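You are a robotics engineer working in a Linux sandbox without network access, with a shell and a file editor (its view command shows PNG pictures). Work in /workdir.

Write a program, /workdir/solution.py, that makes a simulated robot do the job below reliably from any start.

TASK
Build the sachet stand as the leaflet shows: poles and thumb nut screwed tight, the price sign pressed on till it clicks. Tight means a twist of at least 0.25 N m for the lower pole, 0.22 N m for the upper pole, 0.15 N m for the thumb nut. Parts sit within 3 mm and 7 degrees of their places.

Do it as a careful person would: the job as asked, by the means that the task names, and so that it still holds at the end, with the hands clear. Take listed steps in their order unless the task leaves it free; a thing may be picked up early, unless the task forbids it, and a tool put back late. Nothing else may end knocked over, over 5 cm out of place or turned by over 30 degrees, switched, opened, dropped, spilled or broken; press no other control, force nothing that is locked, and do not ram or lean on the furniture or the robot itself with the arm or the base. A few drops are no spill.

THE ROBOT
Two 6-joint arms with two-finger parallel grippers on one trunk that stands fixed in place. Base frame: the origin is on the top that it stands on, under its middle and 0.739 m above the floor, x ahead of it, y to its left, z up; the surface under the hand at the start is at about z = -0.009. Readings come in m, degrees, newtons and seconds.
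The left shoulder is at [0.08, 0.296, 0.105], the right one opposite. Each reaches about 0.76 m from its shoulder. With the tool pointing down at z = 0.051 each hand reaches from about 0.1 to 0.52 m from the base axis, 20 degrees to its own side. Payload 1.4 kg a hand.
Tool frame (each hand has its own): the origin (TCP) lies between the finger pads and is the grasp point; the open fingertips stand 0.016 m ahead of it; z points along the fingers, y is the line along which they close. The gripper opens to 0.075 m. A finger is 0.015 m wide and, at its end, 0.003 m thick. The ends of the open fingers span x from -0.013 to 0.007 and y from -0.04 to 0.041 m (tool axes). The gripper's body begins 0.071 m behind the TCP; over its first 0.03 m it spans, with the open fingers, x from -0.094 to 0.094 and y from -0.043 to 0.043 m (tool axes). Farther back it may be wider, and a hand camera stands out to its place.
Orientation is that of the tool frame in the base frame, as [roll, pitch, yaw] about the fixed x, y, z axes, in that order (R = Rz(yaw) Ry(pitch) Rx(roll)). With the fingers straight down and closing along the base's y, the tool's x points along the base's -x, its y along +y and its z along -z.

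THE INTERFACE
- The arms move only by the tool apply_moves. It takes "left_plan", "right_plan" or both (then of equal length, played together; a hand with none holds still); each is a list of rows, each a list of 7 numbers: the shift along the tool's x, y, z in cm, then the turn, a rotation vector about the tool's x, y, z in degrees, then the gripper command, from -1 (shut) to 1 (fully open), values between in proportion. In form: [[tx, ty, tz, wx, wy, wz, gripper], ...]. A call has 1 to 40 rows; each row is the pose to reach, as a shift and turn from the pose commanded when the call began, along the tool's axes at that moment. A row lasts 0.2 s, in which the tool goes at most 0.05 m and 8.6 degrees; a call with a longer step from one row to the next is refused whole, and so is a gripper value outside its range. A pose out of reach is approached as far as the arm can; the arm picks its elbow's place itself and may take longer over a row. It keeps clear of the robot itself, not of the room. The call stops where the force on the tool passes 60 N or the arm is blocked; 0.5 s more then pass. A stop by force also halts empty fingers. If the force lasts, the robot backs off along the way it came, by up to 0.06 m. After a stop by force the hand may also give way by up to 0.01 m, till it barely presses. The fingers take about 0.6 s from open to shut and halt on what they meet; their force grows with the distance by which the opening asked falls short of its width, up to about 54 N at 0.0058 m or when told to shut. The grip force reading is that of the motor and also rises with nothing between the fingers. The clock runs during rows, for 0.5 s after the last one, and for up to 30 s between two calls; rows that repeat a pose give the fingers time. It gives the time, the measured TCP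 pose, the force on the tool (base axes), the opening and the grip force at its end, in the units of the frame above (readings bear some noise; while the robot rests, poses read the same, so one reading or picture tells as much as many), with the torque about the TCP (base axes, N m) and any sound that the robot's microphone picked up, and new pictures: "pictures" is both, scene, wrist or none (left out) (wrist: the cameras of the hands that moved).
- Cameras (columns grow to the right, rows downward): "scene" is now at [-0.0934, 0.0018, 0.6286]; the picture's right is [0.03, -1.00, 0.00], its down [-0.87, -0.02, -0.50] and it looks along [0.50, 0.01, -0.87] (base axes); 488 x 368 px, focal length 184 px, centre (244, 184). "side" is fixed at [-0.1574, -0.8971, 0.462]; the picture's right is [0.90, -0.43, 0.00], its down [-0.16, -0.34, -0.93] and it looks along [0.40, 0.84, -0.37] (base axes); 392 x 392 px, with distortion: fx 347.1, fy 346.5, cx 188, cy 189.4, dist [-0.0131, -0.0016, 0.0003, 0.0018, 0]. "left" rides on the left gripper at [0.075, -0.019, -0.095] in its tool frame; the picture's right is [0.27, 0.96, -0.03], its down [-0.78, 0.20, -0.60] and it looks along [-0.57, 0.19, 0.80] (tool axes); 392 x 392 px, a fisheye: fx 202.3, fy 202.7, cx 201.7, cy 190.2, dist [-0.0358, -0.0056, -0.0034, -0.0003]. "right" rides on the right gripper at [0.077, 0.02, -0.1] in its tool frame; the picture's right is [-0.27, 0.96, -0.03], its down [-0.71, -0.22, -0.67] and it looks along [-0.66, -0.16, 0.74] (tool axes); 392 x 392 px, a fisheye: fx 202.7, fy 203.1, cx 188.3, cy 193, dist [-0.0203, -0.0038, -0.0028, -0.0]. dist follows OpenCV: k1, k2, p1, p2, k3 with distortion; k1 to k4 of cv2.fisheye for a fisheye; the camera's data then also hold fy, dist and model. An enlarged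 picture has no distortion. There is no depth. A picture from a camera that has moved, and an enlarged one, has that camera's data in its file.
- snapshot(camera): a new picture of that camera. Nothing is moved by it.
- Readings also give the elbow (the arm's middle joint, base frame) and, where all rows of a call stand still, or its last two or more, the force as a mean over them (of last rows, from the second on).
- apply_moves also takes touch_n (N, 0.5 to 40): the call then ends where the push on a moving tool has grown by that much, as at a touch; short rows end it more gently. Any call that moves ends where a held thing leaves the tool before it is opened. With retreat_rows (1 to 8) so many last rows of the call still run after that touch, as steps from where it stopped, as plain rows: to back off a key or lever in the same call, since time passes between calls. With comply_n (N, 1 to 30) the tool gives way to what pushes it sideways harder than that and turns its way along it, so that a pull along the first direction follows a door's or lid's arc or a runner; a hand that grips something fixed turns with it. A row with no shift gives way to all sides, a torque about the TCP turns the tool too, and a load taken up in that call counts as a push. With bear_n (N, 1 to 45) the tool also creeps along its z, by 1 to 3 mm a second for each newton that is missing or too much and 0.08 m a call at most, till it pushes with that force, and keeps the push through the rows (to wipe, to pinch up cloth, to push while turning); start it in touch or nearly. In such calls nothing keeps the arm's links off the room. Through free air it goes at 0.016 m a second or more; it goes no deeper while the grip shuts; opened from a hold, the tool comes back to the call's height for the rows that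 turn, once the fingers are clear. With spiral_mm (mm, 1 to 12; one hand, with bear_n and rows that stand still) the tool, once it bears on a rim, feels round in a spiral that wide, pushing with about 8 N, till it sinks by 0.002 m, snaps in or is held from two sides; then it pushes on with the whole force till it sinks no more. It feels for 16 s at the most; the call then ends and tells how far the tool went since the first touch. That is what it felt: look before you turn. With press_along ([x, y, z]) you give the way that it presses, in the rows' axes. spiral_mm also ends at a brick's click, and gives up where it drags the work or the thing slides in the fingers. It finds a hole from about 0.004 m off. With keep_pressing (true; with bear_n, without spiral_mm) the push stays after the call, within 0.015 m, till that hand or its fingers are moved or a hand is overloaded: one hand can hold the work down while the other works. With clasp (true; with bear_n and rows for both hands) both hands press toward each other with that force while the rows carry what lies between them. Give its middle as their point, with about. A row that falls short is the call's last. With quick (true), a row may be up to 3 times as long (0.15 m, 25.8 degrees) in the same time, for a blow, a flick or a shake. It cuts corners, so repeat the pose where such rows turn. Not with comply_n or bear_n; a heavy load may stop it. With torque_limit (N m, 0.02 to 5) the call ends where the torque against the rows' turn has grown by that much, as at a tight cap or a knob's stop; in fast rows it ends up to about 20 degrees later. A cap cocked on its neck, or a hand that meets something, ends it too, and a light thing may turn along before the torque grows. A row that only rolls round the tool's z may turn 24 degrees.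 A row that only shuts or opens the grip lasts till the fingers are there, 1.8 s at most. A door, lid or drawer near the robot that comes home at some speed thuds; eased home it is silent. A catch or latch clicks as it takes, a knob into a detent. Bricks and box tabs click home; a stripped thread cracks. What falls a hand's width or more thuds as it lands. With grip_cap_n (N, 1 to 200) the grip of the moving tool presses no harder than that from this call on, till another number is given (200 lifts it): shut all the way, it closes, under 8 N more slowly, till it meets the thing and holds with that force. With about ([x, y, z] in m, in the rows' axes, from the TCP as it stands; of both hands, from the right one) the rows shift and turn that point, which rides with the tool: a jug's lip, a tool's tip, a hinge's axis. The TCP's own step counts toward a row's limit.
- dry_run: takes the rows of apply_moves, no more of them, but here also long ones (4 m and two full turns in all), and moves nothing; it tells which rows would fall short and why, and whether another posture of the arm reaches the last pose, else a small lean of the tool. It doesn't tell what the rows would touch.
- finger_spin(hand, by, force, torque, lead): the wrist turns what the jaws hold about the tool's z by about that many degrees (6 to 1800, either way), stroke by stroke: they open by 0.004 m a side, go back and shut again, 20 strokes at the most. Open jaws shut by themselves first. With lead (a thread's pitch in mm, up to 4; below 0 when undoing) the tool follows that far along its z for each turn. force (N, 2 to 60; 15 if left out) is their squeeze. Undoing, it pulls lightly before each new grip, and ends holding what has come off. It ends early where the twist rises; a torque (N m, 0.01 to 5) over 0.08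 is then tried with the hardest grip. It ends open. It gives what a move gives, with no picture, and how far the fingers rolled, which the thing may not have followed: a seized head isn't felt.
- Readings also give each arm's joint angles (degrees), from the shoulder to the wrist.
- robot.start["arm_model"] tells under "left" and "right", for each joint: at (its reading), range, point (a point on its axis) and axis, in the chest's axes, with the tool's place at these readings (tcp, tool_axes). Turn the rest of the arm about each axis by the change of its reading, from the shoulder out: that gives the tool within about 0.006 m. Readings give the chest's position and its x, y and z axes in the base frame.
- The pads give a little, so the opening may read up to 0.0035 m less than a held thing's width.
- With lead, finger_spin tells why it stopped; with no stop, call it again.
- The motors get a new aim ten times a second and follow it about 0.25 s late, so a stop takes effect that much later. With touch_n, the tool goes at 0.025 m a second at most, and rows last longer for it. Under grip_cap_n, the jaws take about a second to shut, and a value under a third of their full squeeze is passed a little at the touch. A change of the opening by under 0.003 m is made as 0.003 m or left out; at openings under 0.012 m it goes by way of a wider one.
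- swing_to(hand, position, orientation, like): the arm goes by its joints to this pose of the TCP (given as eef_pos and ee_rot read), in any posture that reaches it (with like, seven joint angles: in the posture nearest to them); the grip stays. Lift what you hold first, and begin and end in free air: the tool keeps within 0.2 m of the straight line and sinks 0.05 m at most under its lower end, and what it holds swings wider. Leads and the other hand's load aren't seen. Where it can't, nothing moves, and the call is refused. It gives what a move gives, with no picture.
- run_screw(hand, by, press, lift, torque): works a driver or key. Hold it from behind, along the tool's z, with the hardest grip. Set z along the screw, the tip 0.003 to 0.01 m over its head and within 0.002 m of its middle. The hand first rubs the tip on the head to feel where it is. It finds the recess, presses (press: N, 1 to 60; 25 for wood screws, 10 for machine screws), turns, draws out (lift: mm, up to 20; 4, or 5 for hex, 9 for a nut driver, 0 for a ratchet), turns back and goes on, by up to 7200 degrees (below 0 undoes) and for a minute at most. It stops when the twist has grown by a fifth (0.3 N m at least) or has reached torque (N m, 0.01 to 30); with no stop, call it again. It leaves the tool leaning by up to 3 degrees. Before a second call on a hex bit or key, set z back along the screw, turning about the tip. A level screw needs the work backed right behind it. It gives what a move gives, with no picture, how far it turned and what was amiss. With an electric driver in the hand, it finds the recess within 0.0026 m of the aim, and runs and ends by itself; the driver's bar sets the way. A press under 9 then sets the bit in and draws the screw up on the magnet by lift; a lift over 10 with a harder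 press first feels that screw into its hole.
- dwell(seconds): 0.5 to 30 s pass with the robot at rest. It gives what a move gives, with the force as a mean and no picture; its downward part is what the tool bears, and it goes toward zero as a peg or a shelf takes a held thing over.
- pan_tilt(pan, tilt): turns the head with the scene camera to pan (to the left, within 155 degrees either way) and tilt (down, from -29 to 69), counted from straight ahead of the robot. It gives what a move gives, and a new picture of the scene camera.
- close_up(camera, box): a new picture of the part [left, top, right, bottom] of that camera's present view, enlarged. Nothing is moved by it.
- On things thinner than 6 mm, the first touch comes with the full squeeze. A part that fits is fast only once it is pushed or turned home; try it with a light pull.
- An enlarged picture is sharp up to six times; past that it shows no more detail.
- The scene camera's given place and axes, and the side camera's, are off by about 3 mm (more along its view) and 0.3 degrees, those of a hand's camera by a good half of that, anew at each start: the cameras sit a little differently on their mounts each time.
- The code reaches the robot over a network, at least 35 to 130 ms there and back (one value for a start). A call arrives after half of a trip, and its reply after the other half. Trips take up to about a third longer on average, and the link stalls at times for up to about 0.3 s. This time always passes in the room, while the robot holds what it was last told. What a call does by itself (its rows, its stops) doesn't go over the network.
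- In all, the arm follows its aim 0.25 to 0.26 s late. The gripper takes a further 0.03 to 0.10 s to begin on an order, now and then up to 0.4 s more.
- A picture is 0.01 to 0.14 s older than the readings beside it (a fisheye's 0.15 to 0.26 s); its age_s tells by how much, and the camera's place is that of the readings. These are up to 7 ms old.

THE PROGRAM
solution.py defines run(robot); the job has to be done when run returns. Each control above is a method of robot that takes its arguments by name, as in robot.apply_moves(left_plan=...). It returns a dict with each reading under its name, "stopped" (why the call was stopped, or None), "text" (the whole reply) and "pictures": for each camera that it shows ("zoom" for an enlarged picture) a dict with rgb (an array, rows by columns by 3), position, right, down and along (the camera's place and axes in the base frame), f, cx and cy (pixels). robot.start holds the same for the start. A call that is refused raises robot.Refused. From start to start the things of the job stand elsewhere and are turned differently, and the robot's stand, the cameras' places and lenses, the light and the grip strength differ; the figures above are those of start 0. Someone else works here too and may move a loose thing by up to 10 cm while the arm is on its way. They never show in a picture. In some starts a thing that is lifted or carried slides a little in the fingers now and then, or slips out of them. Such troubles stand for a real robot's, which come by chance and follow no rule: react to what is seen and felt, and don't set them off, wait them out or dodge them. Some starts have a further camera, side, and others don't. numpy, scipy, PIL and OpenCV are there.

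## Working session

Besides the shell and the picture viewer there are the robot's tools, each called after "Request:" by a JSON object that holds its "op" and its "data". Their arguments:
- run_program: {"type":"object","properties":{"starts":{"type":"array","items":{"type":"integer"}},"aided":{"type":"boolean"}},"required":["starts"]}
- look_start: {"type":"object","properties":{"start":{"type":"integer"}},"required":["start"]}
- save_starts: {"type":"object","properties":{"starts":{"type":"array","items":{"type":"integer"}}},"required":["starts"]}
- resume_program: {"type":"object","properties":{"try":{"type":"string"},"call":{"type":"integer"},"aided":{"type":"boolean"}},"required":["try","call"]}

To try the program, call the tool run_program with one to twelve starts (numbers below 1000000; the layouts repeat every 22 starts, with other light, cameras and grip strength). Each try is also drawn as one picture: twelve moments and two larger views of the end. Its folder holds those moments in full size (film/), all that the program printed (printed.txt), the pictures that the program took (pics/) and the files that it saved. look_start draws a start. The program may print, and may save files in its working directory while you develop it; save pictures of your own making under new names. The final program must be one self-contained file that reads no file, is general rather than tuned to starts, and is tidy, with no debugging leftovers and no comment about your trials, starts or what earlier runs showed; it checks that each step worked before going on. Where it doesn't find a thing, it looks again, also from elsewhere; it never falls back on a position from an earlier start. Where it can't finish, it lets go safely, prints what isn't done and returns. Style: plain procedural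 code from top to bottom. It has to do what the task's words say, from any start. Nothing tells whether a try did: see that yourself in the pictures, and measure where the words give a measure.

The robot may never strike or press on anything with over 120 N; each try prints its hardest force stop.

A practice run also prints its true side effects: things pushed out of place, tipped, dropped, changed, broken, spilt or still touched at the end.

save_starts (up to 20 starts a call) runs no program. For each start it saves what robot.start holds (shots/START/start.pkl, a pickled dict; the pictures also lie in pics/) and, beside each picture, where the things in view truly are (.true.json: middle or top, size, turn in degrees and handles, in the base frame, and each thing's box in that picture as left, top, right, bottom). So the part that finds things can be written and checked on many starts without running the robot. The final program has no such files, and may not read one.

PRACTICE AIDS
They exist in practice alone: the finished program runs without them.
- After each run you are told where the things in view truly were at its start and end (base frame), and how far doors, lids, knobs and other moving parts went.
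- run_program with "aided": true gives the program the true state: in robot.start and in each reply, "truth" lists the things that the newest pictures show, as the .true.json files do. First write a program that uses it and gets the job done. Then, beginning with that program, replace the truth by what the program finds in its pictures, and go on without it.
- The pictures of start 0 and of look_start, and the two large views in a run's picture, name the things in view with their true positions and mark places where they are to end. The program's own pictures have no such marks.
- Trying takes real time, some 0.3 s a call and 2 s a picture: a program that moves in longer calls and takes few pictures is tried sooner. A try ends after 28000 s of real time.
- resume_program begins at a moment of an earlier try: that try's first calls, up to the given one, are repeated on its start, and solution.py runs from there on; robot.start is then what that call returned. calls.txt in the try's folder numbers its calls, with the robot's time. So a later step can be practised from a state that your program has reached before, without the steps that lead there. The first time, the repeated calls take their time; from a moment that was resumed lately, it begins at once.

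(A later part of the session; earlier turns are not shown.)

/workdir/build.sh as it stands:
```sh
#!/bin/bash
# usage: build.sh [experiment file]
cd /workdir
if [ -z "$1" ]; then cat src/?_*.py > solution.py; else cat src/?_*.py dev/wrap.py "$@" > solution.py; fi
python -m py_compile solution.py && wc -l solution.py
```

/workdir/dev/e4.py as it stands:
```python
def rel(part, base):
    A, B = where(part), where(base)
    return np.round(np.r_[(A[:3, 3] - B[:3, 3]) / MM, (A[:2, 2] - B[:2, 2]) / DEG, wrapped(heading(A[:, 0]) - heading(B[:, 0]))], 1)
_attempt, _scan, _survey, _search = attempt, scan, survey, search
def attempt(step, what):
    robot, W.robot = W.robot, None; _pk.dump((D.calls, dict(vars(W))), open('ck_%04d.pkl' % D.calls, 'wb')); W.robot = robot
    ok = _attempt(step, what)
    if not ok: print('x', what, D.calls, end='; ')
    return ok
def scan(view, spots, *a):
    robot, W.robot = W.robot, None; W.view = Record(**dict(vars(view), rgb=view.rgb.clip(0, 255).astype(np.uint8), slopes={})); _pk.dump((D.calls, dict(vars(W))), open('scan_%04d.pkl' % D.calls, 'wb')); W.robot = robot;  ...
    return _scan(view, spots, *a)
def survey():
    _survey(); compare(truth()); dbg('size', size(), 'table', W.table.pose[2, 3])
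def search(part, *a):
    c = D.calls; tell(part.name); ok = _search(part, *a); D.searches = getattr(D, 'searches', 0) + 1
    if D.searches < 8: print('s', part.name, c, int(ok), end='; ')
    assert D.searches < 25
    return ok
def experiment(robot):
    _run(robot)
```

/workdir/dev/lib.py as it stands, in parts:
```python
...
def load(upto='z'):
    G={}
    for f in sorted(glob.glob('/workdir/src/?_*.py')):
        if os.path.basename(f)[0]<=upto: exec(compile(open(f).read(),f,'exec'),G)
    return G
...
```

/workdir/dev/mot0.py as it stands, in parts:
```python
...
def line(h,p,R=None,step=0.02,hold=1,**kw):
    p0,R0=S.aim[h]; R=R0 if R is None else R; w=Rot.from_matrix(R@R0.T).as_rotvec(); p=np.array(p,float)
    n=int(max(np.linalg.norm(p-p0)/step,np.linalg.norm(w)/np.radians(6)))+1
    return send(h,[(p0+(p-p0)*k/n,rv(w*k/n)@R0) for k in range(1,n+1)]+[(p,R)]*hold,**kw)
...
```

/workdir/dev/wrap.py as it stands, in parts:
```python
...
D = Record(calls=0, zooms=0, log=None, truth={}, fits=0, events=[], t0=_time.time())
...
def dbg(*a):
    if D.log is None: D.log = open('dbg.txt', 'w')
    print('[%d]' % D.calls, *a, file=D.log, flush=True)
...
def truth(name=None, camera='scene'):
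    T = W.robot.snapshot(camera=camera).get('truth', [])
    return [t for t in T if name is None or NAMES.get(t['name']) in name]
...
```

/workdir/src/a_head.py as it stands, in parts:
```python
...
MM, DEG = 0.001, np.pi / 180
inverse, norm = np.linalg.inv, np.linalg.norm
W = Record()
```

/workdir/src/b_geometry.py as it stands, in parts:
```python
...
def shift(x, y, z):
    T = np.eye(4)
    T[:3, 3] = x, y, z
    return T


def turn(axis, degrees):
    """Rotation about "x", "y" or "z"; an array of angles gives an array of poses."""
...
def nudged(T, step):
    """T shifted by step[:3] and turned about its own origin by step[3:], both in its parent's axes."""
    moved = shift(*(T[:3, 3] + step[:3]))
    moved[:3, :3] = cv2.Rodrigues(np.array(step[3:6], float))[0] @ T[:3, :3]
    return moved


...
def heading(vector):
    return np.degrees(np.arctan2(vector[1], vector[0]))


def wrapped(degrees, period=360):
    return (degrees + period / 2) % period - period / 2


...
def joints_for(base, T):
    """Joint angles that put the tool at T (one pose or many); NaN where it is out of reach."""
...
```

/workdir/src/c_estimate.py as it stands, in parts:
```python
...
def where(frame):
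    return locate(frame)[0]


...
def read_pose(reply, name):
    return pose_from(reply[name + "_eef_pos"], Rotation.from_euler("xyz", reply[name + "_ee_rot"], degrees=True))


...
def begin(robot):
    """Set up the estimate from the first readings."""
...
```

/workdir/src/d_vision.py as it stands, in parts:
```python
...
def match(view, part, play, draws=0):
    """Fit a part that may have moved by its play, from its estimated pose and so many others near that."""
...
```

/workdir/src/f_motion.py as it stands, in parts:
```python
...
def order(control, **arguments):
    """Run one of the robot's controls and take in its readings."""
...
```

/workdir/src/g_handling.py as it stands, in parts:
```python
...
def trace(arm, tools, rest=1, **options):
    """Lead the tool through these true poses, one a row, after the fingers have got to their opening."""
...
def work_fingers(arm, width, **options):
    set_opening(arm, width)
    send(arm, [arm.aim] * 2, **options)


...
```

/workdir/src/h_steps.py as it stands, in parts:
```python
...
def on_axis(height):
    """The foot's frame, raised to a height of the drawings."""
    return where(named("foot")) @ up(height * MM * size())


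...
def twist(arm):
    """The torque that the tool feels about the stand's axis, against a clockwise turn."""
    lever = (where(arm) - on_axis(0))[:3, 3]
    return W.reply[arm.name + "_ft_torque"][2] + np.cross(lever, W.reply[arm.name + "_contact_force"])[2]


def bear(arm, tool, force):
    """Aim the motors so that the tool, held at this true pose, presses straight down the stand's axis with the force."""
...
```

```bash
cd /workdir && for s in 66 69 73; do echo == $s; ./dv 023_start$s 0 3000 'YAW|TIGHT|STEP (lower|upper|nut)' | sed -E "s/[][()']//g; s/stand,/s/; s/,lower,/ l/; s/,upper,/ u/; s/,thumb,/ n/; s/ YAW//; s/tool //" | awk '/TIGHT/ {print "TIGHT"; next} /STEP/ {print; next} {$1=""; printf "%s |", $0}' | cut -c1-700; done
```

```text
== 66
 .0 -55.0 s100.0 l-49.0 u-118.0 n159.0 | .05 -55.0 s100.0 l-49.0 u-118.0 n159.0 | .23 -55.2 s100.0 l-49.0 u-118.0 n159.0 | .33 -55.3 s100.0 l-50.0 u-118.0 n159.0 | .46 -55.6 s100.0 l-50.0 u-118.0 n159.0 | .57 -56.0 s100.0 l-50.0 u-118.0 n159.0 |TIGHT
 .02 -56.0 s100.0 l-50.0 u-118.0 n159.0 |268 STEP lower pole True
 -.0 -84.7 s100.0 l-53.0 u56.0 n159.0 | .09 -85.1 s100.0 l-53.0 u56.0 n159.0 | .25 -85.6 s100.0 l-54.0 u56.0 n159.0 | .25 -86.1 s100.0 l-54.0 u55.0 n159.0 | .29 -87.5 s100.0 l-55.0 u54.0 n159.0 | .22 -88.8 s100.0 l-55.0 u53.0 n159.0 | .21 -89.4 s100.0 l-55.0 u52.0 n159.0 | .29 -90.8 s100.0 l-56.0 u51.0 n159.0 | .25 -91.6 s100.0 l-56.0 u50.0 n159.0 | .32 -93.0 s100.0 l-57.0 u49.0 n159.0 | .27 -93.5 s100.0 l-57.0 u48.0 n159.0 | .28 -94.2 s100.0 l-57.0 u48.0 n159.0 | .34 -95.8 s100.0 l-58.0 u46.0 n159.0 | .33 -96.7 s100.0 l-58.0 u45.0 n159.0 | .29 -97.5 s100.0 l-59.0 u45.0 n159.0 | .38 -98.3 s100.0 l-59.0 u44.0 n159.0 | .35 -99.3 s100.0 l-59.0 u43.0 n159.0 | .36 -100.5 s100.0 l-60.0 u42.0 n159.
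 .06 -101.2 s100.0 l-60.0 u41.0 n159.0 |414 STEP upper pole True
 -.04 -100.1 s100.0 l-61.0 u41.0 n-170.0 | .13 -100.1 s100.0 l-61.0 u41.0 n-170.0 | .23 -100.1 s100.0 l-61.0 u40.0 n-170.0 | .39 -101.0 s100.0 l-61.0 u40.0 n-171.0 | .36 -101.9 s100.0 l-61.0 u39.0 n-172.0 |TIGHT
 .07 -101.7 s100.0 l-61.0 u39.0 n-172.0 |1064 STEP nut True
== 69
 .0 -122.8 s-105.0 l46.0 u-145.0 n-174.0 | .12 -123.0 s-105.0 l46.0 u-145.0 n-174.0 | .25 -123.1 s-105.0 l46.0 u-145.0 n-174.0 | .34 -123.4 s-105.0 l45.0 u-145.0 n-174.0 | .46 -124.0 s-105.0 l45.0 u-145.0 n-174.0 | .47 -124.8 s-105.0 l44.0 u-145.0 n-174.0 |TIGHT
 -.02 -124.7 s-105.0 l44.0 u-145.0 n-174.0 |236 STEP lower pole True
 -.02 -152.6 s-105.0 l39.0 u110.0 n-174.0 | .12 -152.8 s-105.0 l39.0 u110.0 n-174.0 | .18 -153.2 s-105.0 l38.0 u109.0 n-174.0 | .16 -154.2 s-105.0 l38.0 u109.0 n-174.0 | .27 -155.2 s-105.0 l37.0 u108.0 n-174.0 | .24 -156.5 s-105.0 l37.0 u106.0 n-174.0 | .24 -157.6 s-105.0 l36.0 u105.0 n-174.0 | .22 -158.0 s-105.0 l36.0 u105.0 n-174.0 | .26 -158.9 s-105.0 l35.0 u104.0 n-174.0 | .34 -160.2 s-105.0 l34.0 u103.0 n-174.0 | .39 -161.2 s-105.0 l33.0 u102.0 n-174.0 | .49 -162.0 s-105.0 l32.0 u101.0 n-174.0 |TIGHT
 .07 -162.0 s-105.0 l32.0 u101.0 n-174.0 |355 STEP upper pole True
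 -.02 -167.5 s-105.0 l32.0 u101.0 n96.0 | .17 -167.7 s-105.0 l32.0 u101.0 n96.0 | .33 -167.8 s-105.0 l31.0 u101.0 n95.0 | .44 -168.4 s-105.0 l31.0 u100.0 n95.0 |TIGHT
 .1 -168.2 s-105.0 l31.0 u100.0 n95.0 |1193 STEP nut True
== 73
 -.04 -103.1 s101.0 l49.0 u-50.0 n-79.0 | .09 -103.2 s101.0 l49.0 u-50.0 n-79.0 | .28 -103.3 s101.0 l49.0 u-50.0 n-79.0 | .37 -103.5 s101.0 l48.0 u-50.0 n-79.0 | .42 -104.4 s101.0 l47.0 u-50.0 n-79.0 | .42 -104.9 s101.0 l47.0 u-50.0 n-79.0 | .52 -106.0 s101.0 l46.0 u-50.0 n-79.0 |TIGHT
 .06 -105.9 s101.0 l46.0 u-50.0 n-79.0 |340 STEP lower pole True
 -.04 -128.5 s101.0 l43.0 u144.0 n-79.0 | .16 -128.6 s101.0 l43.0 u144.0 n-79.0 | .16 -129.5 s101.0 l42.0 u143.0 n-79.0 | .13 -130.3 s101.0 l42.0 u142.0 n-79.0 | .2 -131.4 s101.0 l42.0 u141.0 n-79.0 | .1 -132.1 s101.0 l41.0 u141.0 n-79.0 | .21 -133.1 s101.0 l41.0 u140.0 n-79.0 | .22 -134.0 s101.0 l41.0 u139.0 n-79.0 | .17 -135.7 s101.0 l40.0 u137.0 n-79.0 | .2 -136.5 s101.0 l40.0 u136.0 n-79.0 | .26 -137.4 s101.0 l40.0 u136.0 n-79.0 | .21 -138.1 s101.0 l39.0 u135.0 n-79.0 | .19 -139.5 s101.0 l39.0 u134.0 n-79.0 | .22 -139.8 s101.0 l39.0 u133.0 n-79.0 | .21 -141.0 s101.0 l39.0 u132.0 n-79.0 | .21 -142.3 s101.0 l38.0 u131.0 n-79.0 | .35 -143.2 s101.0 l38.0 u130.0 n-79.0 | .36 -144.2 s101.0 l37
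 .09 -145.1 s101.0 l36.0 u128.0 n-79.0 |464 STEP upper pole True
 .01 -143.3 s101.0 l36.0 u128.0 n-160.0 | .07 -143.4 s101.0 l36.0 u129.0 n-160.0 | .16 -144.1 s101.0 l36.0 u128.0 n-161.0 | .13 -145.4 s101.0 l36.0 u128.0 n-162.0 | .13 -147.0 s101.0 l36.0 u128.0 n-163.0 | .18 -148.0 s101.0 l36.0 u128.0 n-164.0 | .17 -148.9 s101.0 l36.0 u128.0 n-165.0 | .14 -150.0 s101.0 l36.0 u128.0 n-166.0 | .15 -150.9 s101.0 l35.0 u128.0 n-167.0 | .19 -152.4 s101.0 l35.0 u128.0 n-168.0 | .16 -153.4 s101.0 l35.0 u128.0 n-169.0 | .16 -154.0 s101.0 l35.0 u128.0 n-170.0 | .14 -154.7 s101.0 l35.0 u128.0 n-170.0 | .16 -155.6 s101.0 l35.0 u128.0 n-171.0 | .2 -156.6 s101.0 l35.0 u128.0 n-173.0 | .22 -157.0 s101.0 l35.0 u128.0 n-173.0 | .47 -157.6 s101.0 l35.0 u127.0 n-173.0 |TIGH
 .12 -157.5 s101.0 l34.0 u127.0 n-174.0 |1072 STEP nut True
```

```bash
cd /workdir && cat > dev/yaw2.py <<'E'
import sys,re,glob,ast,pickle; sys.path.insert(0,'dev')
from lib import *
globals().update(load()); np.set_printoptions(precision=2,suppress=True,linewidth=200)
d=glob.glob('runs/%s*'%sys.argv[1])[0]; a,b=map(int,sys.argv[2:4])
Y={}
for l in open(d+'/dbg.txt'):
    m=re.match(r'\[(\d+)\] YAW (\S+) tool (\S+) (.*)',l)
    if m: Y[int(m[1])-1]=(m[2],m[3],[int(v) for k,v in ast.literal_eval(m[4])])
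last=None
for e in pickle.load(open(d+'/events.pkl','rb')):
    if e[0]=='move' and a<=e[1]<=b and e[4]=='apply_moves':
        h='left' if 'left_plan' in e[5] else 'right'; nom=shift(.06,.3 if h=='left' else -.3,0); r=np.array(e[5][h+'_plan'][-1])
        aim=e[3][h]@nudged(np.eye(4),np.r_[r[:3]/100,r[3:6]*DEG]); q=joints_for(nom,read_pose(e[2],h))
        f=lambda v,n=1:' '.join('%5.*f'%(n,x) for x in v)
        print(e[1],'lead',f(joints_for(nom,aim)-q),'F',f(e[2][h+'_contact_force']),'M',f(e[2][h+'_ft_torque'],2),'w%.1f'%(e[2][h+'_grip_width']*1e3),*Y.get(e[1],()))
E
python dev/yaw2.py 023_start73 312 332; python dev/yaw2.py 023_start73 408 456
```

```text
315 lead  -0.2  -1.0   0.4  -0.7  -0.7   0.7 F   2.4  -0.7  -0.5 M  0.03  0.00 -0.04 w44.4 -0.04 -103.1 [101, 49, -50, -79]
317 lead  -0.2  -1.1   0.5  -0.6  -0.6   0.6 F   0.7   0.0  -0.2 M -0.06 -0.13  0.01 w25.0
318 lead  -0.0   1.6   1.5  -0.3   0.5  -0.9 F   1.2   0.2   6.4 M  0.02  0.21  0.09 w25.0 0.09 -103.2 [101, 49, -50, -79]
320 lead  -0.1   1.6   1.5  -0.4   0.6  -1.8 F   1.8   0.5   8.5 M  0.01  0.39  0.28 w25.0 0.28 -103.3 [101, 49, -50, -79]
322 lead  -0.2   1.8   1.3  -0.5   0.6  -2.5 F   1.1  -0.2   7.6 M  0.13  0.33  0.37 w25.0 0.37 -103.5 [101, 48, -50, -79]
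324 lead  -0.1   1.7   1.3  -0.5   0.6  -2.7 F   1.7  -1.3   7.9 M  0.15  0.47  0.42 w25.0 0.42 -104.4 [101, 47, -50, -79]
326 lead   0.1   1.7   1.4  -0.7   0.6  -3.2 F   0.8  -0.1   7.1 M  0.10  0.43  0.42 w25.0 0.42 -104.9 [101, 47, -50, -79]
328 lead  -0.2   1.7   1.4  -0.7   0.6  -3.1 F   1.4  -1.3   7.8 M  0.21  0.54  0.52 w25.0 0.52 -106.0 [101, 46, -50, -79]
330 lead   0.0   0.1  -0.0   0.1  -0.0  -0.1 F   0.7  -0.2   2.1 M  0.11  0.31  0.06 w25.0 0.06 -105.9 [101, 46, -50, -79]
332 lead  -0.0  -0.0   0.0  -0.0  -0.0   0.0 F  -1.1   1.1   2.3 M  0.12  0.28  0.06 w25.0
408 lead  -0.6   0.9  -1.1   0.8   0.9   1.0 F  -1.3   1.6  -1.8 M -0.07 -0.01 -0.03 w44.4
409 lead   0.1  -1.3   0.7  -1.7  -0.8  -0.8 F   0.9  -1.5  -0.1 M  0.03 -0.10  0.04 w25.2
410 lead   0.2   0.6  -1.0   0.7  -1.2  -1.2 F  -1.8   0.9  -0.1 M -0.01  0.09  0.08 w25.2
411 lead   0.3   0.8  -0.7   0.6  -1.8  -1.3 F  -2.7  -0.9   0.2 M  0.09 -0.15  0.20 w25.2
412 lead  -0.7   1.0  -1.3   2.3   1.2   3.5 F  -0.8   1.7  -2.0 M -0.06  0.03 -0.05 w44.4
413 lead  -0.5   0.7  -0.9   0.5   0.9   0.7 F  -2.0   1.7  -1.6 M -0.04  0.01 -0.03 w44.4
418 lead  -0.5   0.7  -0.9   0.5   0.9   0.4 F  -1.5   1.7   0.5 M  0.00  0.07 -0.01 w25.0
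419 lead  -0.3   1.3   1.9  -0.1  -2.5  -0.7 F   1.0  -1.0  10.0 M -0.06  0.05  0.16 w25.0 0.16 -128.6 [101, 43, 144, -79]
421 lead  -0.1   1.3   1.9  -0.1  -2.7  -0.9 F   1.2  -1.9  10.0 M -0.03  0.12  0.15 w25.0 0.16 -129.5 [101, 42, 143, -79]
423 lead  -0.1   1.0   2.1  -0.2  -2.7  -1.2 F   1.6  -1.1  10.3 M -0.08  0.14  0.12 w25.0 0.13 -130.3 [101, 42, 142, -79]
425 lead   0.1   1.0   2.0  -0.1  -2.9  -1.3 F   0.8  -0.4  11.4 M -0.15  0.23  0.20 w25.0 0.2 -131.4 [101, 42, 141, -79]
427 lead   0.0   0.7   2.4  -0.5  -2.8  -1.8 F   0.8   0.0   8.9 M -0.29 -0.04  0.10 w25.0 0.1 -132.1 [101, 41, 141, -79]
429 lead   0.0   0.8   2.4  -0.3  -2.9  -1.8 F   1.0  -0.8   9.6 M -0.32  0.05  0.21 w25.0 0.21 -133.1 [101, 41, 140, -79]
431 lead   0.0   0.7   2.5  -0.4  -2.9  -2.0 F   0.7  -1.4  10.0 M -0.24  0.10  0.22 w25.0 0.22 -134.0 [101, 41, 139, -79]
433 lead   0.1   1.2   1.9   0.5  -2.8  -1.0 F   0.7  -2.0   9.1 M -0.15  0.27  0.16 w25.0 0.17 -135.7 [101, 40, 137, -79]
435 lead   0.1   1.1   2.0   0.5  -2.9  -1.2 F   1.8  -1.3   9.1 M -0.15  0.22  0.19 w25.0 0.2 -136.5 [101, 40, 136, -79]
437 lead   0.2   1.0   2.1   0.4  -3.0  -1.5 F   1.4  -1.2   9.4 M -0.15  0.25  0.25 w25.0 0.26 -137.4 [101, 40, 136, -79]
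439 lead   0.1   0.7   2.5   0.1  -2.9  -1.8 F   0.0  -2.5   8.9 M -0.07 -0.20  0.20 w25.0 0.21 -138.1 [101, 39, 135, -79]
441 lead   0.1   0.9   2.2   0.5  -2.8  -1.4 F  -1.2  -2.6   8.4 M  0.01 -0.26  0.19 w25.0 0.19 -139.5 [101, 39, 134, -79]
443 lead   0.1   0.6   2.7  -0.0  -2.8  -2.2 F  -1.7  -0.5   7.9 M -0.05 -0.51  0.22 w25.0 0.22 -139.8 [101, 39, 133, -79]
445 lead   0.2   0.7   2.5   0.3  -3.0  -2.0 F  -1.1  -1.1   9.6 M -0.12 -0.18  0.21 w25.0 0.21 -141.0 [101, 39, 132, -79]
447 lead   0.2   0.9   2.3   0.6  -2.9  -1.6 F   0.3  -1.8   8.8 M -0.06 -0.05  0.20 w25.0 0.21 -142.3 [101, 38, 131, -79]
449 lead   0.2   0.9   2.3   0.8  -2.9  -1.7 F   1.1  -1.6   9.4 M -0.02  0.30  0.34 w25.0 0.35 -143.2 [101, 38, 130, -79]
451 lead   0.3   1.0   2.2   0.9  -3.0  -1.8 F   1.3  -2.1  10.4 M -0.01  0.36  0.35 w25.0 0.36 -144.2 [101, 37, 129, -79]
453 lead   0.3   0.9   2.3   0.9  -3.0  -2.0 F  -0.2  -2.2  10.1 M  0.08  0.12  0.42 w25.0 0.43 -145.0 [101, 36, 128, -79]
455 lead   0.0   0.1   0.0   0.2  -0.2   0.3 F  -1.2  -0.6   2.7 M -0.05  0.04  0.09 w25.0 0.09 -145.1 [101, 36, 128, -79]
```

```bash
cd /workdir && cat > dev/e6.py <<'E'
STEPS = [(slip_on, "collar"), (screw_on, "lower pole"), (screw_on, "upper pole"), (screw_on, "nut")]
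def yaws(arm):
    v = twist(arm); T = truth(('foot', 'lower pole', 'upper pole', 'nut', 'collar'))
    dbg('YAW', round(v, 2), 'tool', round(heading(where(arm)[:, 0]), 1), [(t['name'][:5], t['yaw']) for t in T])
    if not hasattr(D, 'told'): D.told = 1; dbg('KEYS', T)
    return v, next((t['yaw'] for t in T if 'foot' in t['name']), 0)
def tighten(arm, torque, force):
    work_fingers(arm, 0, grip_cap_n=200)
    tool = inverse(on_axis(0)) @ where(arm); _, f0 = yaws(arm)
    for k in range(1, 22):
        trace(arm, on_axis(0) @ turn("z", [-3 * k + 1.5, -3 * k]) @ tool, free=False)
        v, f = yaws(arm)
        if v > 0.9 or abs(wrapped(f - f0)) > 7: break
    dbg('TIGHT', 'trace')
    tool = inverse(on_axis(0)) @ where(arm); _, f0 = yaws(arm)
    for k in range(1, 9):
        bear(arm, on_axis(0) @ turn("z", -2 * k) @ tool, 12)
        v, f = yaws(arm)
        if v > 1.0 or abs(wrapped(f - f0)) > 4: break
    dbg('TIGHT', 'bear')
    bear(arm, where(arm), 0)
    tool = inverse(on_axis(0)) @ where(arm); _, f0 = yaws(arm)
    if torque == 0.25 or torque == 0.15:
        for k in [*range(1, 16), *range(14, -3, -1)]:
            trace(arm, on_axis(0) @ turn("z", [3 * k]) @ tool, rest=2, free=False)
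            v, f = yaws(arm)
        dbg('TIGHT', 'back and forth')
    return 1
E
./build.sh dev/e4.py dev/e6.py
```

```text
2273 solution.py
```

Request:
{"op": "run_program", "data": {"starts": [66,67,69,75,76,77], "aided": true}}

```text
start 66: the program ran to its end; ended at 1099 s after 701 calls; force stops 0; side effects: none; picture: runs/024_start66/film.png
truly, at the start (base frame, m): stand foot middle [0.367, -0.145, 0.012], turned 101.0 degrees; collar middle [0.339, 0.037, -0.002], turned -59.0 degrees; slotted hub middle [0.352, 0.192, 0.002], turned -12.0 degrees; hook arm middle [0.099, 0.002, 0.004], turned 108.0 degrees; hook arm middle [0.166, -0.24, 0.004], turned -36.0 degrees; hook arm middle [0.249, -0.004, 0.004], turned -110.0 degrees; hook arm middle [0.221, 0.103, 0.004], turned -138.0 degrees; hook arm middle [0.139, -0.024, 0.004], turned -87.0 degrees; hook arm middle [0.466, 0.037, 0.004], turned -115.0 degrees; hub cover middle [0.413, -0.403, -0.005], turned 106.0 degrees; lower pole middle [0.209, -0.133, 0.004], turned -123.0 degrees; upper pole middle [0.492, -0.244, 0.054], turned -118.0 degrees; thumb nut middle [0.262, -0.29, -0.003], turned 159.0 degrees; price sign middle [0.176, -0.353, 0.008], turned 105.0 degrees; rosette middle [0.347, -0.512, 0.0], turned -44.0 degrees; rosette middle [0.428, -0.551, 0.0], turned -125.0 degrees
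truly, at the end (base frame, m): stand foot middle [0.35, -0.149, 0.012], turned 55.0 degrees; collar middle [0.35, -0.148, 0.016], turned -129.0 degrees; slotted hub middle [0.352, 0.192, 0.002], turned -12.0 degrees; hook arm middle [0.099, 0.002, 0.004], turned 108.0 degrees; hook arm middle [0.166, -0.24, 0.004], turned -36.0 degrees; hook arm middle [0.249, -0.004, 0.004], turned -110.0 degrees; hook arm middle [0.221, 0.103, 0.004], turned -138.0 degrees; hook arm middle [0.139, -0.024, 0.004], turned -87.0 degrees; hook arm middle [0.466, 0.037, 0.004], turned -115.0 degrees; hub cover middle [0.413, -0.403, -0.005], turned 106.0 degrees; lower pole middle [0.35, -0.149, 0.065], turned 5.0 degrees; upper pole middle [0.35, -0.149, 0.159], turned -8.0 degrees; thumb nut middle [0.35, -0.149, 0.206], turned -49.0 degrees; price sign middle [0.176, -0.353, 0.008], turned 105.0 degrees; plug-in bulb middle [0.164, -0.479, 0.001], turned -46.0 degrees; plug-in bulb middle [0.213, -0.498, 0.001], turned -106.0 degrees
s sign 64 1; The sachet stand is built.
calls 701 real s 1204

start 67: the program ran to its end; ended at 1008 s after 636 calls; force stops 0; side effects: none; picture: runs/024_start67/film.png
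truly, at the start (base frame, m): stand foot middle [0.356, -0.074, 0.021], turned -109.0 degrees; collar middle [0.266, -0.25, 0.007], turned 112.0 degrees; slotted hub middle [0.125, -0.102, 0.011], turned -50.0 degrees; hook arm middle [0.185, 0.233, 0.013], turned -139.0 degrees; hook arm middle [0.253, -0.006, 0.013], turned -112.0 degrees; hook arm middle [0.471, -0.119, 0.013], turned -94.0 degrees; hook arm middle [0.419, 0.125, 0.013], turned -54.0 degrees; hook arm middle [0.468, 0.135, 0.013], turned 105.0 degrees; hook arm middle [0.336, 0.178, 0.013], turned -99.0 degrees; hub cover middle [0.35, -0.327, 0.004], turned -42.0 degrees; lower pole middle [0.279, 0.189, 0.012], turned -79.0 degrees; upper pole middle [0.494, -0.227, 0.064], turned -125.0 degrees; thumb nut middle [0.18, 0.108, 0.006], turned 137.0 degrees; price sign middle [0.265, 0.101, 0.016], turned -103.0 degrees; rosette middle [0.423, -0.403, 0.008], turned -97.0 degrees; rosette middle [0.349, -0.422, 0.008], turned -113.0 degrees
truly, at the end (base frame, m): stand foot middle [0.351, -0.097, 0.021], turned -133.0 degrees; collar middle [0.351, -0.097, 0.025], turned 63.0 degrees; slotted hub middle [0.125, -0.102, 0.011], turned -50.0 degrees; hook arm middle [0.185, 0.233, 0.013], turned -139.0 degrees; hook arm middle [0.253, -0.006, 0.013], turned -112.0 degrees; hook arm middle [0.471, -0.119, 0.013], turned -94.0 degrees; hook arm middle [0.419, 0.125, 0.013], turned -54.0 degrees; hook arm middle [0.468, 0.135, 0.013], turned 105.0 degrees; hook arm middle [0.336, 0.178, 0.013], turned -99.0 degrees; hub cover middle [0.35, -0.327, 0.004], turned -42.0 degrees; lower pole middle [0.351, -0.097, 0.075], turned -76.0 degrees; upper pole middle [0.351, -0.097, 0.172], turned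 39.0 degrees; thumb nut middle [0.351, -0.097, 0.22], turned 78.0 degrees; price sign middle [0.265, 0.101, 0.016], turned -103.0 degrees; plug-in bulb middle [0.276, -0.426, 0.008], turned -112.0 degrees; rosette middle [0.349, -0.422, 0.008], turned -113.0 degrees
s foot 621 1; The sachet stand is built.
calls 636 real s 1105

start 69: the program ran to its end; ended at 1053 s after 688 calls; force stops 0; side effects: none; picture: runs/024_start69/film.png
truly, at the start (base frame, m): stand foot middle [0.332, 0.036, 0.019], turned -105.0 degrees; collar middle [0.309, -0.144, 0.006], turned 61.0 degrees; slotted hub middle [0.454, 0.003, 0.01], turned -74.0 degrees; hook arm middle [0.481, 0.215, 0.012], turned -41.0 degrees; hook arm middle [0.119, 0.01, 0.012], turned -37.0 degrees; hook arm middle [0.475, 0.152, 0.012], turned -171.0 degrees; hook arm middle [0.509, 0.384, 0.012], turned -112.0 degrees; hook arm middle [0.269, -0.272, 0.012], turned 78.0 degrees; hook arm middle [0.127, 0.279, 0.012], turned 76.0 degrees; hub cover middle [0.18, -0.091, 0.003], turned 179.0 degrees; lower pole middle [0.328, 0.356, 0.011], turned -124.0 degrees; upper pole middle [0.396, -0.136, 0.061], turned -145.0 degrees; thumb nut middle [0.175, 0.056, 0.005], turned -174.0 degrees; price sign middle [0.256, 0.152, 0.015], turned 84.0 degrees; rosette middle [0.405, -0.412, 0.007], turned -71.0 degrees; rosette middle [0.304, -0.375, 0.007], turned -83.0 degrees
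truly, at the end (base frame, m): stand foot middle [0.318, 0.036, 0.019], turned -121.0 degrees; collar middle [0.318, 0.036, 0.023], turned 65.0 degrees; slotted hub middle [0.454, 0.003, 0.01], turned -74.0 degrees; hook arm middle [0.481, 0.215, 0.012], turned -41.0 degrees; hook arm middle [0.119, 0.01, 0.012], turned -37.0 degrees; hook arm middle [0.475, 0.152, 0.012], turned -171.0 degrees; hook arm middle [0.509, 0.384, 0.012], turned -112.0 degrees; hook arm middle [0.269, -0.272, 0.012], turned 78.0 degrees; hook arm middle [0.127, 0.279, 0.012], turned 76.0 degrees; hub cover middle [0.18, -0.091, 0.003], turned 179.0 degrees; lower pole middle [0.318, 0.036, 0.072], turned 13.0 degrees; upper pole middle [0.318, 0.036, 0.167], turned 84.0 degrees; thumb nut middle [0.318, 0.036, 0.214], turned 93.0 degrees; price sign middle [0.256, 0.152, 0.015], turned 84.0 degrees; plug-in bulb middle [0.232, -0.369, 0.007], turned -128.0 degrees; rosette middle [0.304, -0.375, 0.007], turned -83.0 degrees
s hook 57 1; The sachet stand is built.
calls 688 real s 1109

start 75: the program ran to its end; ended at 1063 s after 698 calls; force stops 0; side effects: none; picture: runs/024_start75/film.png
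truly, at the start (base frame, m): stand foot middle [0.338, -0.039, 0.014], turned 92.0 degrees; collar middle [0.108, -0.189, 0.0], turned 176.0 degrees; slotted hub middle [0.234, -0.133, 0.004], turned -2.0 degrees; hook arm middle [0.298, 0.354, 0.006], turned -6.0 degrees; hook arm middle [0.167, -0.038, 0.006], turned -26.0 degrees; hook arm middle [0.23, 0.027, 0.006], turned -85.0 degrees; hook arm middle [0.382, 0.196, 0.006], turned -65.0 degrees; hook arm middle [0.002, -0.167, 0.006], turned -16.0 degrees; hook arm middle [0.209, 0.19, 0.006], turned -69.0 degrees; hub cover middle [0.22, -0.286, -0.002], turned 66.0 degrees; lower pole middle [0.298, 0.24, 0.006], turned -172.0 degrees; upper pole middle [0.324, -0.147, 0.054], turned -101.0 degrees; thumb nut middle [0.169, 0.072, 0.0], turned -88.0 degrees; price sign middle [0.425, 0.253, 0.009], turned -81.0 degrees; rosette middle [0.33, -0.393, 0.002], turned -65.0 degrees; rosette middle [0.343, -0.474, 0.002], turned -77.0 degrees
truly, at the end (base frame, m): stand foot middle [0.426, -0.025, 0.014], turned 29.0 degrees; collar middle [0.426, -0.026, 0.018], turned 59.0 degrees; slotted hub middle [0.234, -0.133, 0.004], turned -2.0 degrees; hook arm middle [0.298, 0.354, 0.006], turned -6.0 degrees; hook arm middle [0.167, -0.038, 0.006], turned -26.0 degrees; hook arm middle [0.23, 0.027, 0.006], turned -85.0 degrees; hook arm middle [0.382, 0.196, 0.006], turned -65.0 degrees; hook arm middle [0.002, -0.167, 0.006], turned -16.0 degrees; hook arm middle [0.209, 0.19, 0.006], turned -69.0 degrees; hub cover middle [0.22, -0.286, -0.002], turned 66.0 degrees; lower pole middle [0.426, -0.025, 0.064], turned 37.0 degrees; upper pole middle [0.426, -0.025, 0.155], turned -148.0 degrees; thumb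 nut middle [0.426, -0.025, 0.2], turned 96.0 degrees; price sign middle [0.425, 0.253, 0.009], turned -81.0 degrees; rosette middle [0.33, -0.393, 0.002], turned -65.0 degrees; rosette middle [0.252, -0.454, 0.002], turned -39.0 degrees
s foot 683 1; The sachet stand is built.
calls 698 real s 1139

start 76: the program ran to its end; ended at 1174 s after 732 calls; force stops 0; side effects: none; picture: runs/024_start76/film.png
truly, at the start (base frame, m): stand foot middle [0.361, -0.006, 0.02], turned -114.0 degrees; collar middle [0.405, 0.236, 0.006], turned -22.0 degrees; slotted hub middle [0.25, -0.225, 0.01], turned 160.0 degrees; hook arm middle [0.447, 0.14, 0.012], turned 150.0 degrees; hook arm middle [0.165, 0.289, 0.012], turned 75.0 degrees; hook arm middle [0.249, 0.062, 0.012], turned 77.0 degrees; hook arm middle [0.34, 0.189, 0.012], turned 32.0 degrees; hook arm middle [0.481, 0.042, 0.012], turned 69.0 degrees; hook arm middle [0.241, 0.184, 0.012], turned -34.0 degrees; hub cover middle [0.138, 0.116, 0.003], turned -60.0 degrees; lower pole middle [0.381, 0.348, 0.011], turned 75.0 degrees; upper pole middle [0.411, -0.149, 0.061], turned -89.0 degrees; thumb nut middle [0.426, -0.266, 0.005], turned 44.0 degrees; price sign middle [0.504, 0.296, 0.015], turned -136.0 degrees; rosette middle [0.409, -0.393, 0.007], turned -72.0 degrees; rosette middle [0.278, -0.308, 0.007], turned -144.0 degrees
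truly, at the end (base frame, m): stand foot middle [0.348, -0.012, 0.02], turned -162.0 degrees; collar middle [0.347, -0.012, 0.023], turned 155.0 degrees; slotted hub middle [0.25, -0.225, 0.01], turned 160.0 degrees; hook arm middle [0.447, 0.14, 0.012], turned 150.0 degrees; hook arm middle [0.165, 0.289, 0.012], turned 75.0 degrees; hook arm middle [0.249, 0.062, 0.012], turned 77.0 degrees; hook arm middle [0.34, 0.189, 0.012], turned 32.0 degrees; hook arm middle [0.481, 0.042, 0.012], turned 69.0 degrees; hook arm middle [0.241, 0.184, 0.012], turned -34.0 degrees; hub cover middle [0.138, 0.116, 0.003], turned -60.0 degrees; lower pole middle [0.348, -0.012, 0.071], turned 42.0 degrees; upper pole middle [0.348, -0.012, 0.164], turned -161.0 degrees; thumb nut middle [0.348, -0.012, 0.21], turned 22.0 degrees; price sign middle [0.504, 0.296, 0.015], turned -136.0 degrees; rosette middle [0.278, -0.308, 0.007], turned -144.0 degrees; plug-in bulb middle [0.177, -0.38, 0.008], turned -68.0 degrees
The sachet stand is built.
calls 732 real s 1290

start 77: the program ran to its end; ended at 1034 s after 721 calls; force stops 0; side effects: none; picture: runs/024_start77/film.png
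truly, at the start (base frame, m): stand foot middle [0.331, 0.045, 0.016], turned -79.0 degrees; collar middle [0.347, 0.255, 0.001], turned -59.0 degrees; slotted hub middle [0.23, 0.322, 0.005], turned 36.0 degrees; hook arm middle [0.171, 0.033, 0.008], turned 122.0 degrees; hook arm middle [0.437, -0.171, 0.008], turned 24.0 degrees; hook arm middle [0.219, 0.107, 0.008], turned -98.0 degrees; hook arm middle [0.373, 0.403, 0.008], turned -66.0 degrees; hook arm middle [0.347, 0.191, 0.008], turned -32.0 degrees; hook arm middle [0.412, 0.249, 0.008], turned 84.0 degrees; hub cover middle [0.326, -0.297, -0.002], turned -41.0 degrees; lower pole middle [0.44, 0.081, 0.007], turned 96.0 degrees; upper pole middle [0.415, -0.029, 0.06], turned -114.0 degrees; thumb nut middle [0.148, -0.245, 0.0], turned -78.0 degrees; price sign middle [0.311, -0.125, 0.011], turned 45.0 degrees; rosette middle [0.411, -0.349, 0.002], turned -99.0 degrees; rosette middle [0.37, -0.402, 0.002], turned -66.0 degrees
truly, at the end (base frame, m): stand foot middle [0.331, 0.045, 0.016], turned -80.0 degrees; collar middle [0.331, 0.046, 0.02], turned -123.0 degrees; slotted hub middle [0.23, 0.322, 0.005], turned 36.0 degrees; hook arm middle [0.171, 0.033, 0.008], turned 122.0 degrees; hook arm middle [0.437, -0.171, 0.008], turned 24.0 degrees; hook arm middle [0.219, 0.107, 0.008], turned -98.0 degrees; hook arm middle [0.373, 0.403, 0.008], turned -66.0 degrees; hook arm middle [0.347, 0.191, 0.008], turned -32.0 degrees; hook arm middle [0.412, 0.249, 0.008], turned 84.0 degrees; hub cover middle [0.326, -0.297, -0.002], turned -41.0 degrees; lower pole middle [0.331, 0.045, 0.071], turned 79.0 degrees; upper pole middle [0.331, 0.045, 0.172], turned -158.0 degrees; thumb nut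 middle [0.331, 0.045, 0.222], turned 166.0 degrees; price sign middle [0.311, -0.125, 0.011], turned 45.0 degrees; plug-in bulb middle [0.249, -0.368, 0.002], turned -104.0 degrees; plug-in bulb middle [0.186, -0.353, 0.002], turned -115.0 degrees
The sachet stand is built.
calls 721 real s 1186
```

```bash
cd /workdir && cat > dev/yaw3.py <<'E'
import sys,re,glob,ast,cv2,numpy as np
w=lambda a:(a+180)%360-180
panels=[]
for d in sorted(glob.glob('runs/%s_*'%sys.argv[1])):
    rows=[];marks=[]
    for l in open(d+'/dbg.txt'):
        m=re.match(r'\[(\d+)\] YAW (\S+) tool (\S+) (.*)',l)
        if m: rows.append((float(m[2]),float(m[3]),dict(ast.literal_eval(m[4]))))
        elif 'TIGHT' in l: marks.append((len(rows),0))
        elif 'STEP' in l and 'True' in l and rows: marks.append((len(rows),1))
        elif 'heard' in l: print(d,l[:8],l[l.index('heard'):].strip()[:40])
    im=np.full((250,1700,3),255,np.uint8); dx=min(25,1680//max(1,len(rows)))
    for v in range(-4,9): cv2.line(im,(0,170-v*20),(1700,170-v*20),(220,220,220) if v else (0,0,0))
    for k,big in marks: cv2.line(im,(k*dx-dx//2,0),(k*dx-dx//2,250),(0,0,0) if big else (180,180,180))
    st=[0]+[k for k,b in marks if b]
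    cv2.polylines(im,[np.array([(k*dx,170-r[0]*200) for k,r in enumerate(rows)],np.int32)],0,(0,0,0),2)
    for (a,b,c),s in zip([('stand',None,(150,150,150)),('lower','stand',(0,0,255)),('upper','lower',(0,170,0)),('thumb','upper',(255,0,0))],[0]+st):
        P=[(k,r[2][a]-(r[2][b] if b else 0)) for k,r in enumerate(rows) if k>=s and a in r[2] and (not b or b in r[2])]
        if P: cv2.polylines(im,[np.array([(k*dx,170+w(v-P[0][1])*4) for k,v in P],np.int32)],0,c,2)
    cv2.putText(im,d[-2:],(2,14),0,.5,(0,0,0)); panels.append(im)
cv2.imwrite('tmp/a.png',np.vstack(panels))
E
python dev/yaw3.py 024; grep -h KEYS runs/024_start66/dbg.txt | cut -c1-700
```

```text
[254] KEYS [{'name': 'stand foot', 'centre': [0.367, -0.146, 0.012], 'size': [0.139, 0.139, 0.042], 'yaw': 100.0, 'tilt': 0, 'foot_top_z': [-0.009, 0.033]}, {'name': 'collar', 'centre': [0.367, -0.145, 0.016], 'size': [0.042, 0.042, 0.014], 'yaw': -78.0, 'tilt': 0, 'foot_top_z': [0.009, 0.023]}, {'name': 'lower pole', 'centre': [0.367, -0.146, 0.065], 'size': [0.025, 0.025, 0.083], 'yaw': 77.0, 'tilt': 0, 'foot_top_z': [0.023, 0.106]}, {'name': 'upper pole', 'centre': [0.492, -0.244, 0.054], 'size': [0.025, 0.025, 0.126], 'yaw': -118.0, 'tilt': 0, 'foot_top_z': [-0.009, 0.117]}, {'name': 'thumb nut', 'centre': [0.262, -0.29, -0.003], 'size': [0.028, 0.028, 0.012], 'yaw': 159.0, 'tilt': 0, 'f
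```

View /workdir/tmp/a.png

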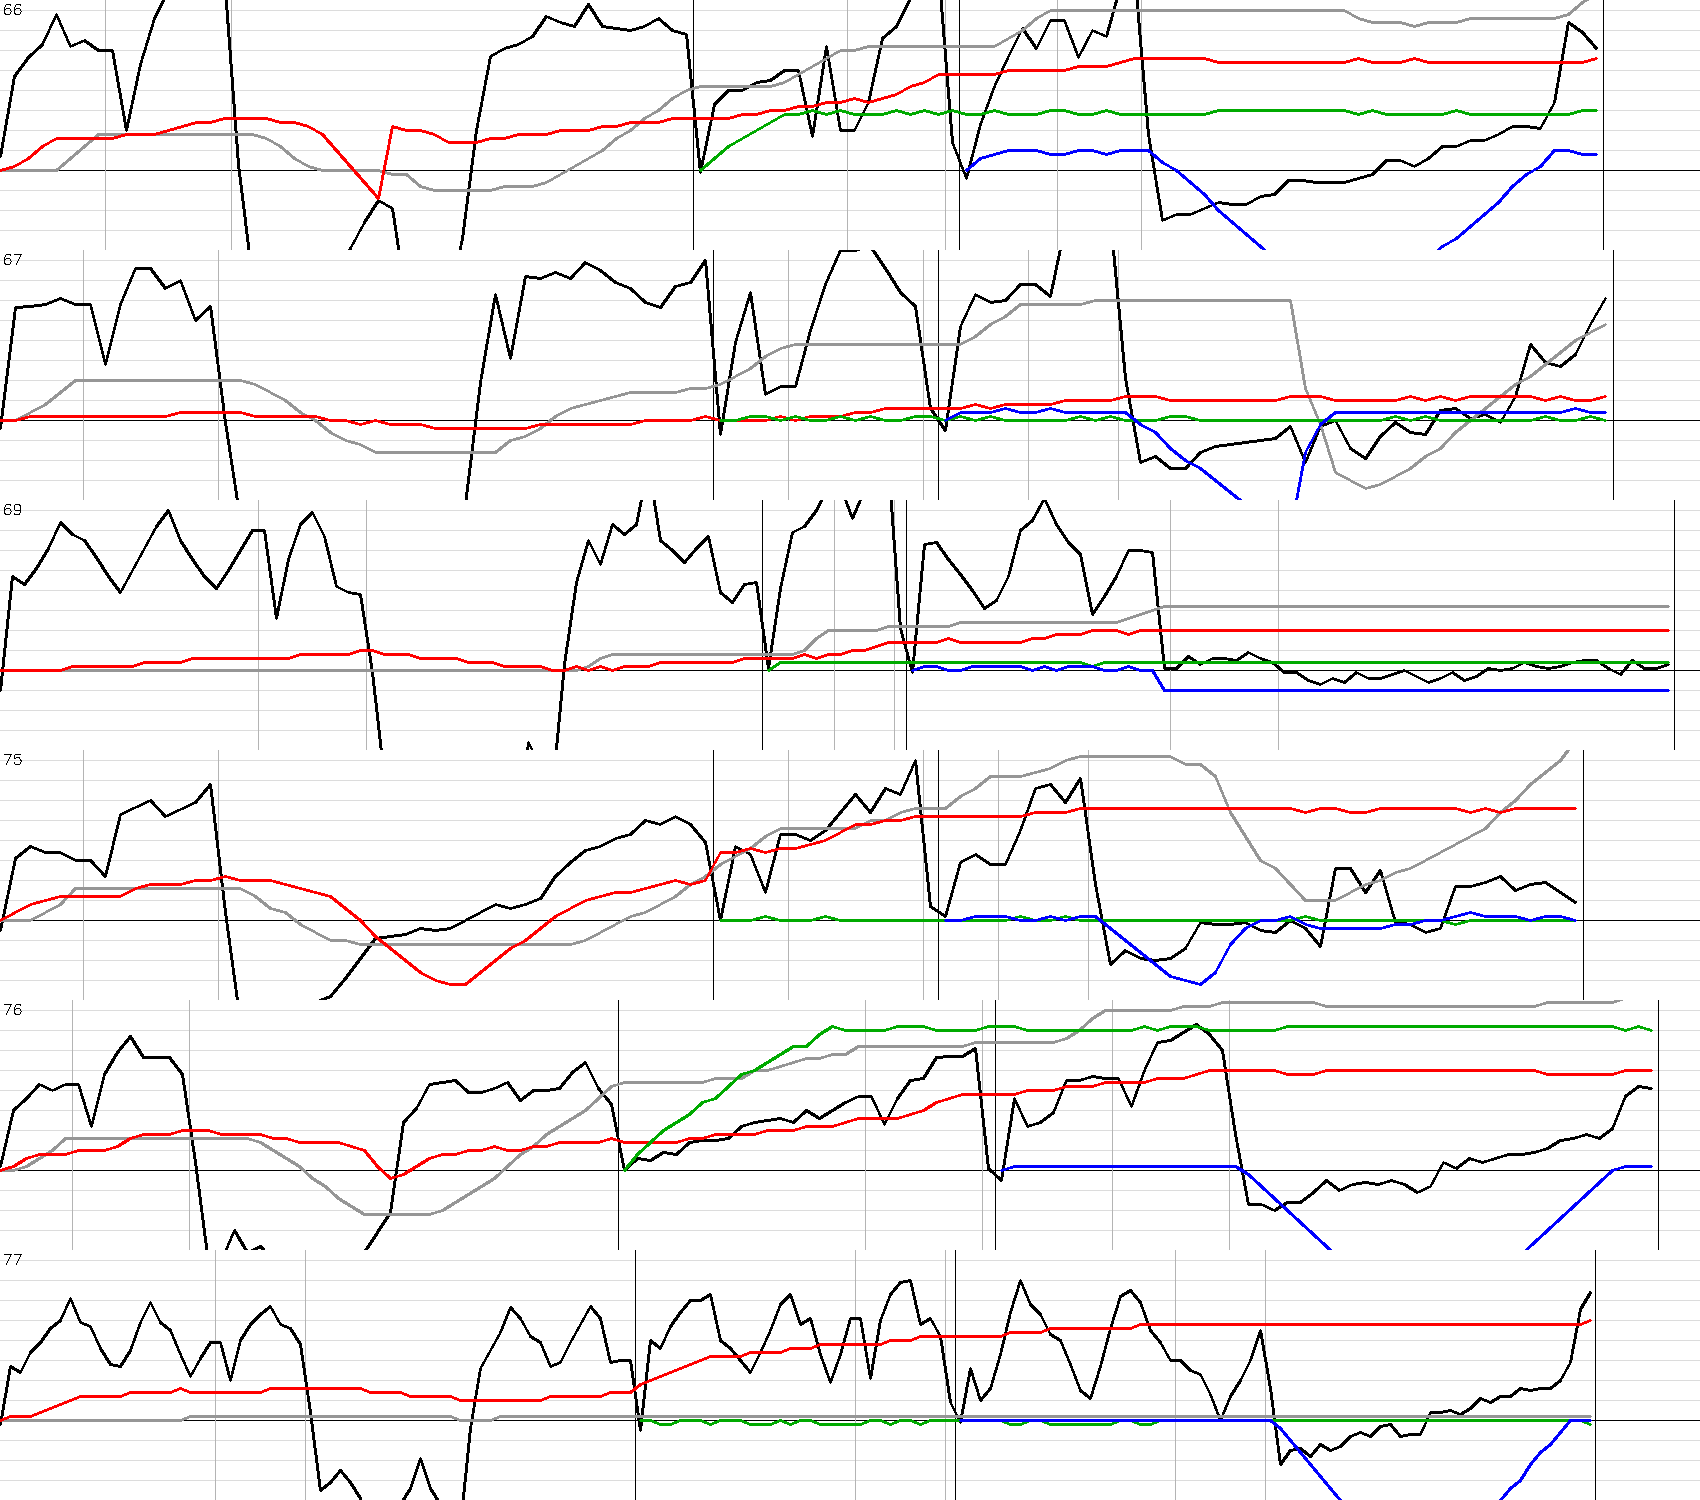

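```bash
cd /workdir && ./dv 024_start75 0 400 YAW | sed -E "s/[][()']//g" | awk '{print $3, $6}' | sed -E 's/stand,//; s/,colla,/ /; s/,lower,/ /; s/,upper.*//; s/\.0( |$)/ /g' | tr '\n' '|' | cut -c1-1200; cat > dev/e6.py <<'E'
def yaws(arm, tag=''):
    v = twist(arm); T = truth(('foot', 'lower pole', 'collar'))
    dbg('YAW', round(v, 2), 'tool', round(heading(where(arm)[:, 0]), 1), [(t['name'][:5], t['yaw']) for t in T] + [('t', W.reply['t'])])
    return v, next((t['yaw'] for t in T if 'foot' in t['name']), 0)
_split = np.array_split
def array_split(angles, n):
    return _split(angles, 1) if n == 1 else np.arange(angles[0], angles[-1], -3.0)[:, None]
def tighten(arm, torque, force):
    work_fingers(arm, 0, grip_cap_n=200)
    tool = inverse(on_axis(0)) @ where(arm); _, f0 = yaws(arm)
    for k in range(1, 25):
        trace(arm, on_axis(0) @ turn("z", [-2 * k]) @ tool, free=False)
        v, f = yaws(arm)
        if v > 0.6 or abs(wrapped(f - f0)) > 2: break
    dbg('TIGHT', 'trace')
    tool, a = inverse(on_axis(0)) @ where(arm), 3
    for k in range(16):
        bear(arm, on_axis(0) @ turn("z", -a) @ tool, 12)
        order('dwell', seconds=10)
        v, f = yaws(arm)
        a += np.clip((0.65 - v) / 0.12, 0, 3)
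    dbg('TIGHT', 'dwell')
    for k in range(24):
        bear(arm, on_axis(0) @ turn("z", -a) @ turn('z', 90 * k) @ shift(0.004, 0, 0) @ turn('z', -90 * k) @ tool, 12)
        v, f = yaws(arm)
        a += np.clip((0.6 - v) / 0.2, 0, 2)
    dbg('TIGHT', 'wobble')
    bear(arm, where(arm), 0)
    return 1
def experiment(robot):
    np.array_split = array_split
    begin(robot); survey()
    bare = abs(on_axis(0)[1, 3]) > 0.16
    for step in [(slip_on, "collar"), (screw_on, "lower pole")][int(bare):]:
        any(attempt(*step) for _ in range(3))
E
./build.sh dev/e4.py dev/e6.py
```

```text
-.05 92 126 127 |.31 92 126 125 |.37 92 126 123 |.34 90 124 120 |.34 88 121 117 |.3 84 118 113 |.3 84 118 113 |.22 84 118 113 |.53 84 118 113 |.56 84 118 111 |.6 84 117 110 |.52 84 117 110 |.55 84 117 110 |.59 84 117 109 |.68 84 117 109 |.04 84 117 108 |-.51 84 117 109 |-.47 86 119 111 |-.48 89 121 114 |-.52 90 123 116 |-.41 93 126 120 |-.41 95 128 123 |-.38 97 130 126 |-.29 97 131 129 |-.19 98 131 133 |-.09 98 131 137 |-.08 98 131 140 |-.07 98 131 143 |-.04 98 131 146 |-.05 98 131 148 |-.04 98 131 149 | 98 131 149 |.04 98 131 146 |.08 98 131 143 |.06 98 131 140 |.08 98 131 138 |.11 98 131 135 |.22 98 131 132 |.29 98 131 130 |.35 97 130 127 |.37 95 128 124 |.41 93 126 121 |.43 91 124 119 |.5 90 122 117 |.48 88 120 114 |.52 86 118 111 |.48 83 116 109 |.39 81 113 106 |
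2280 solution.py
```

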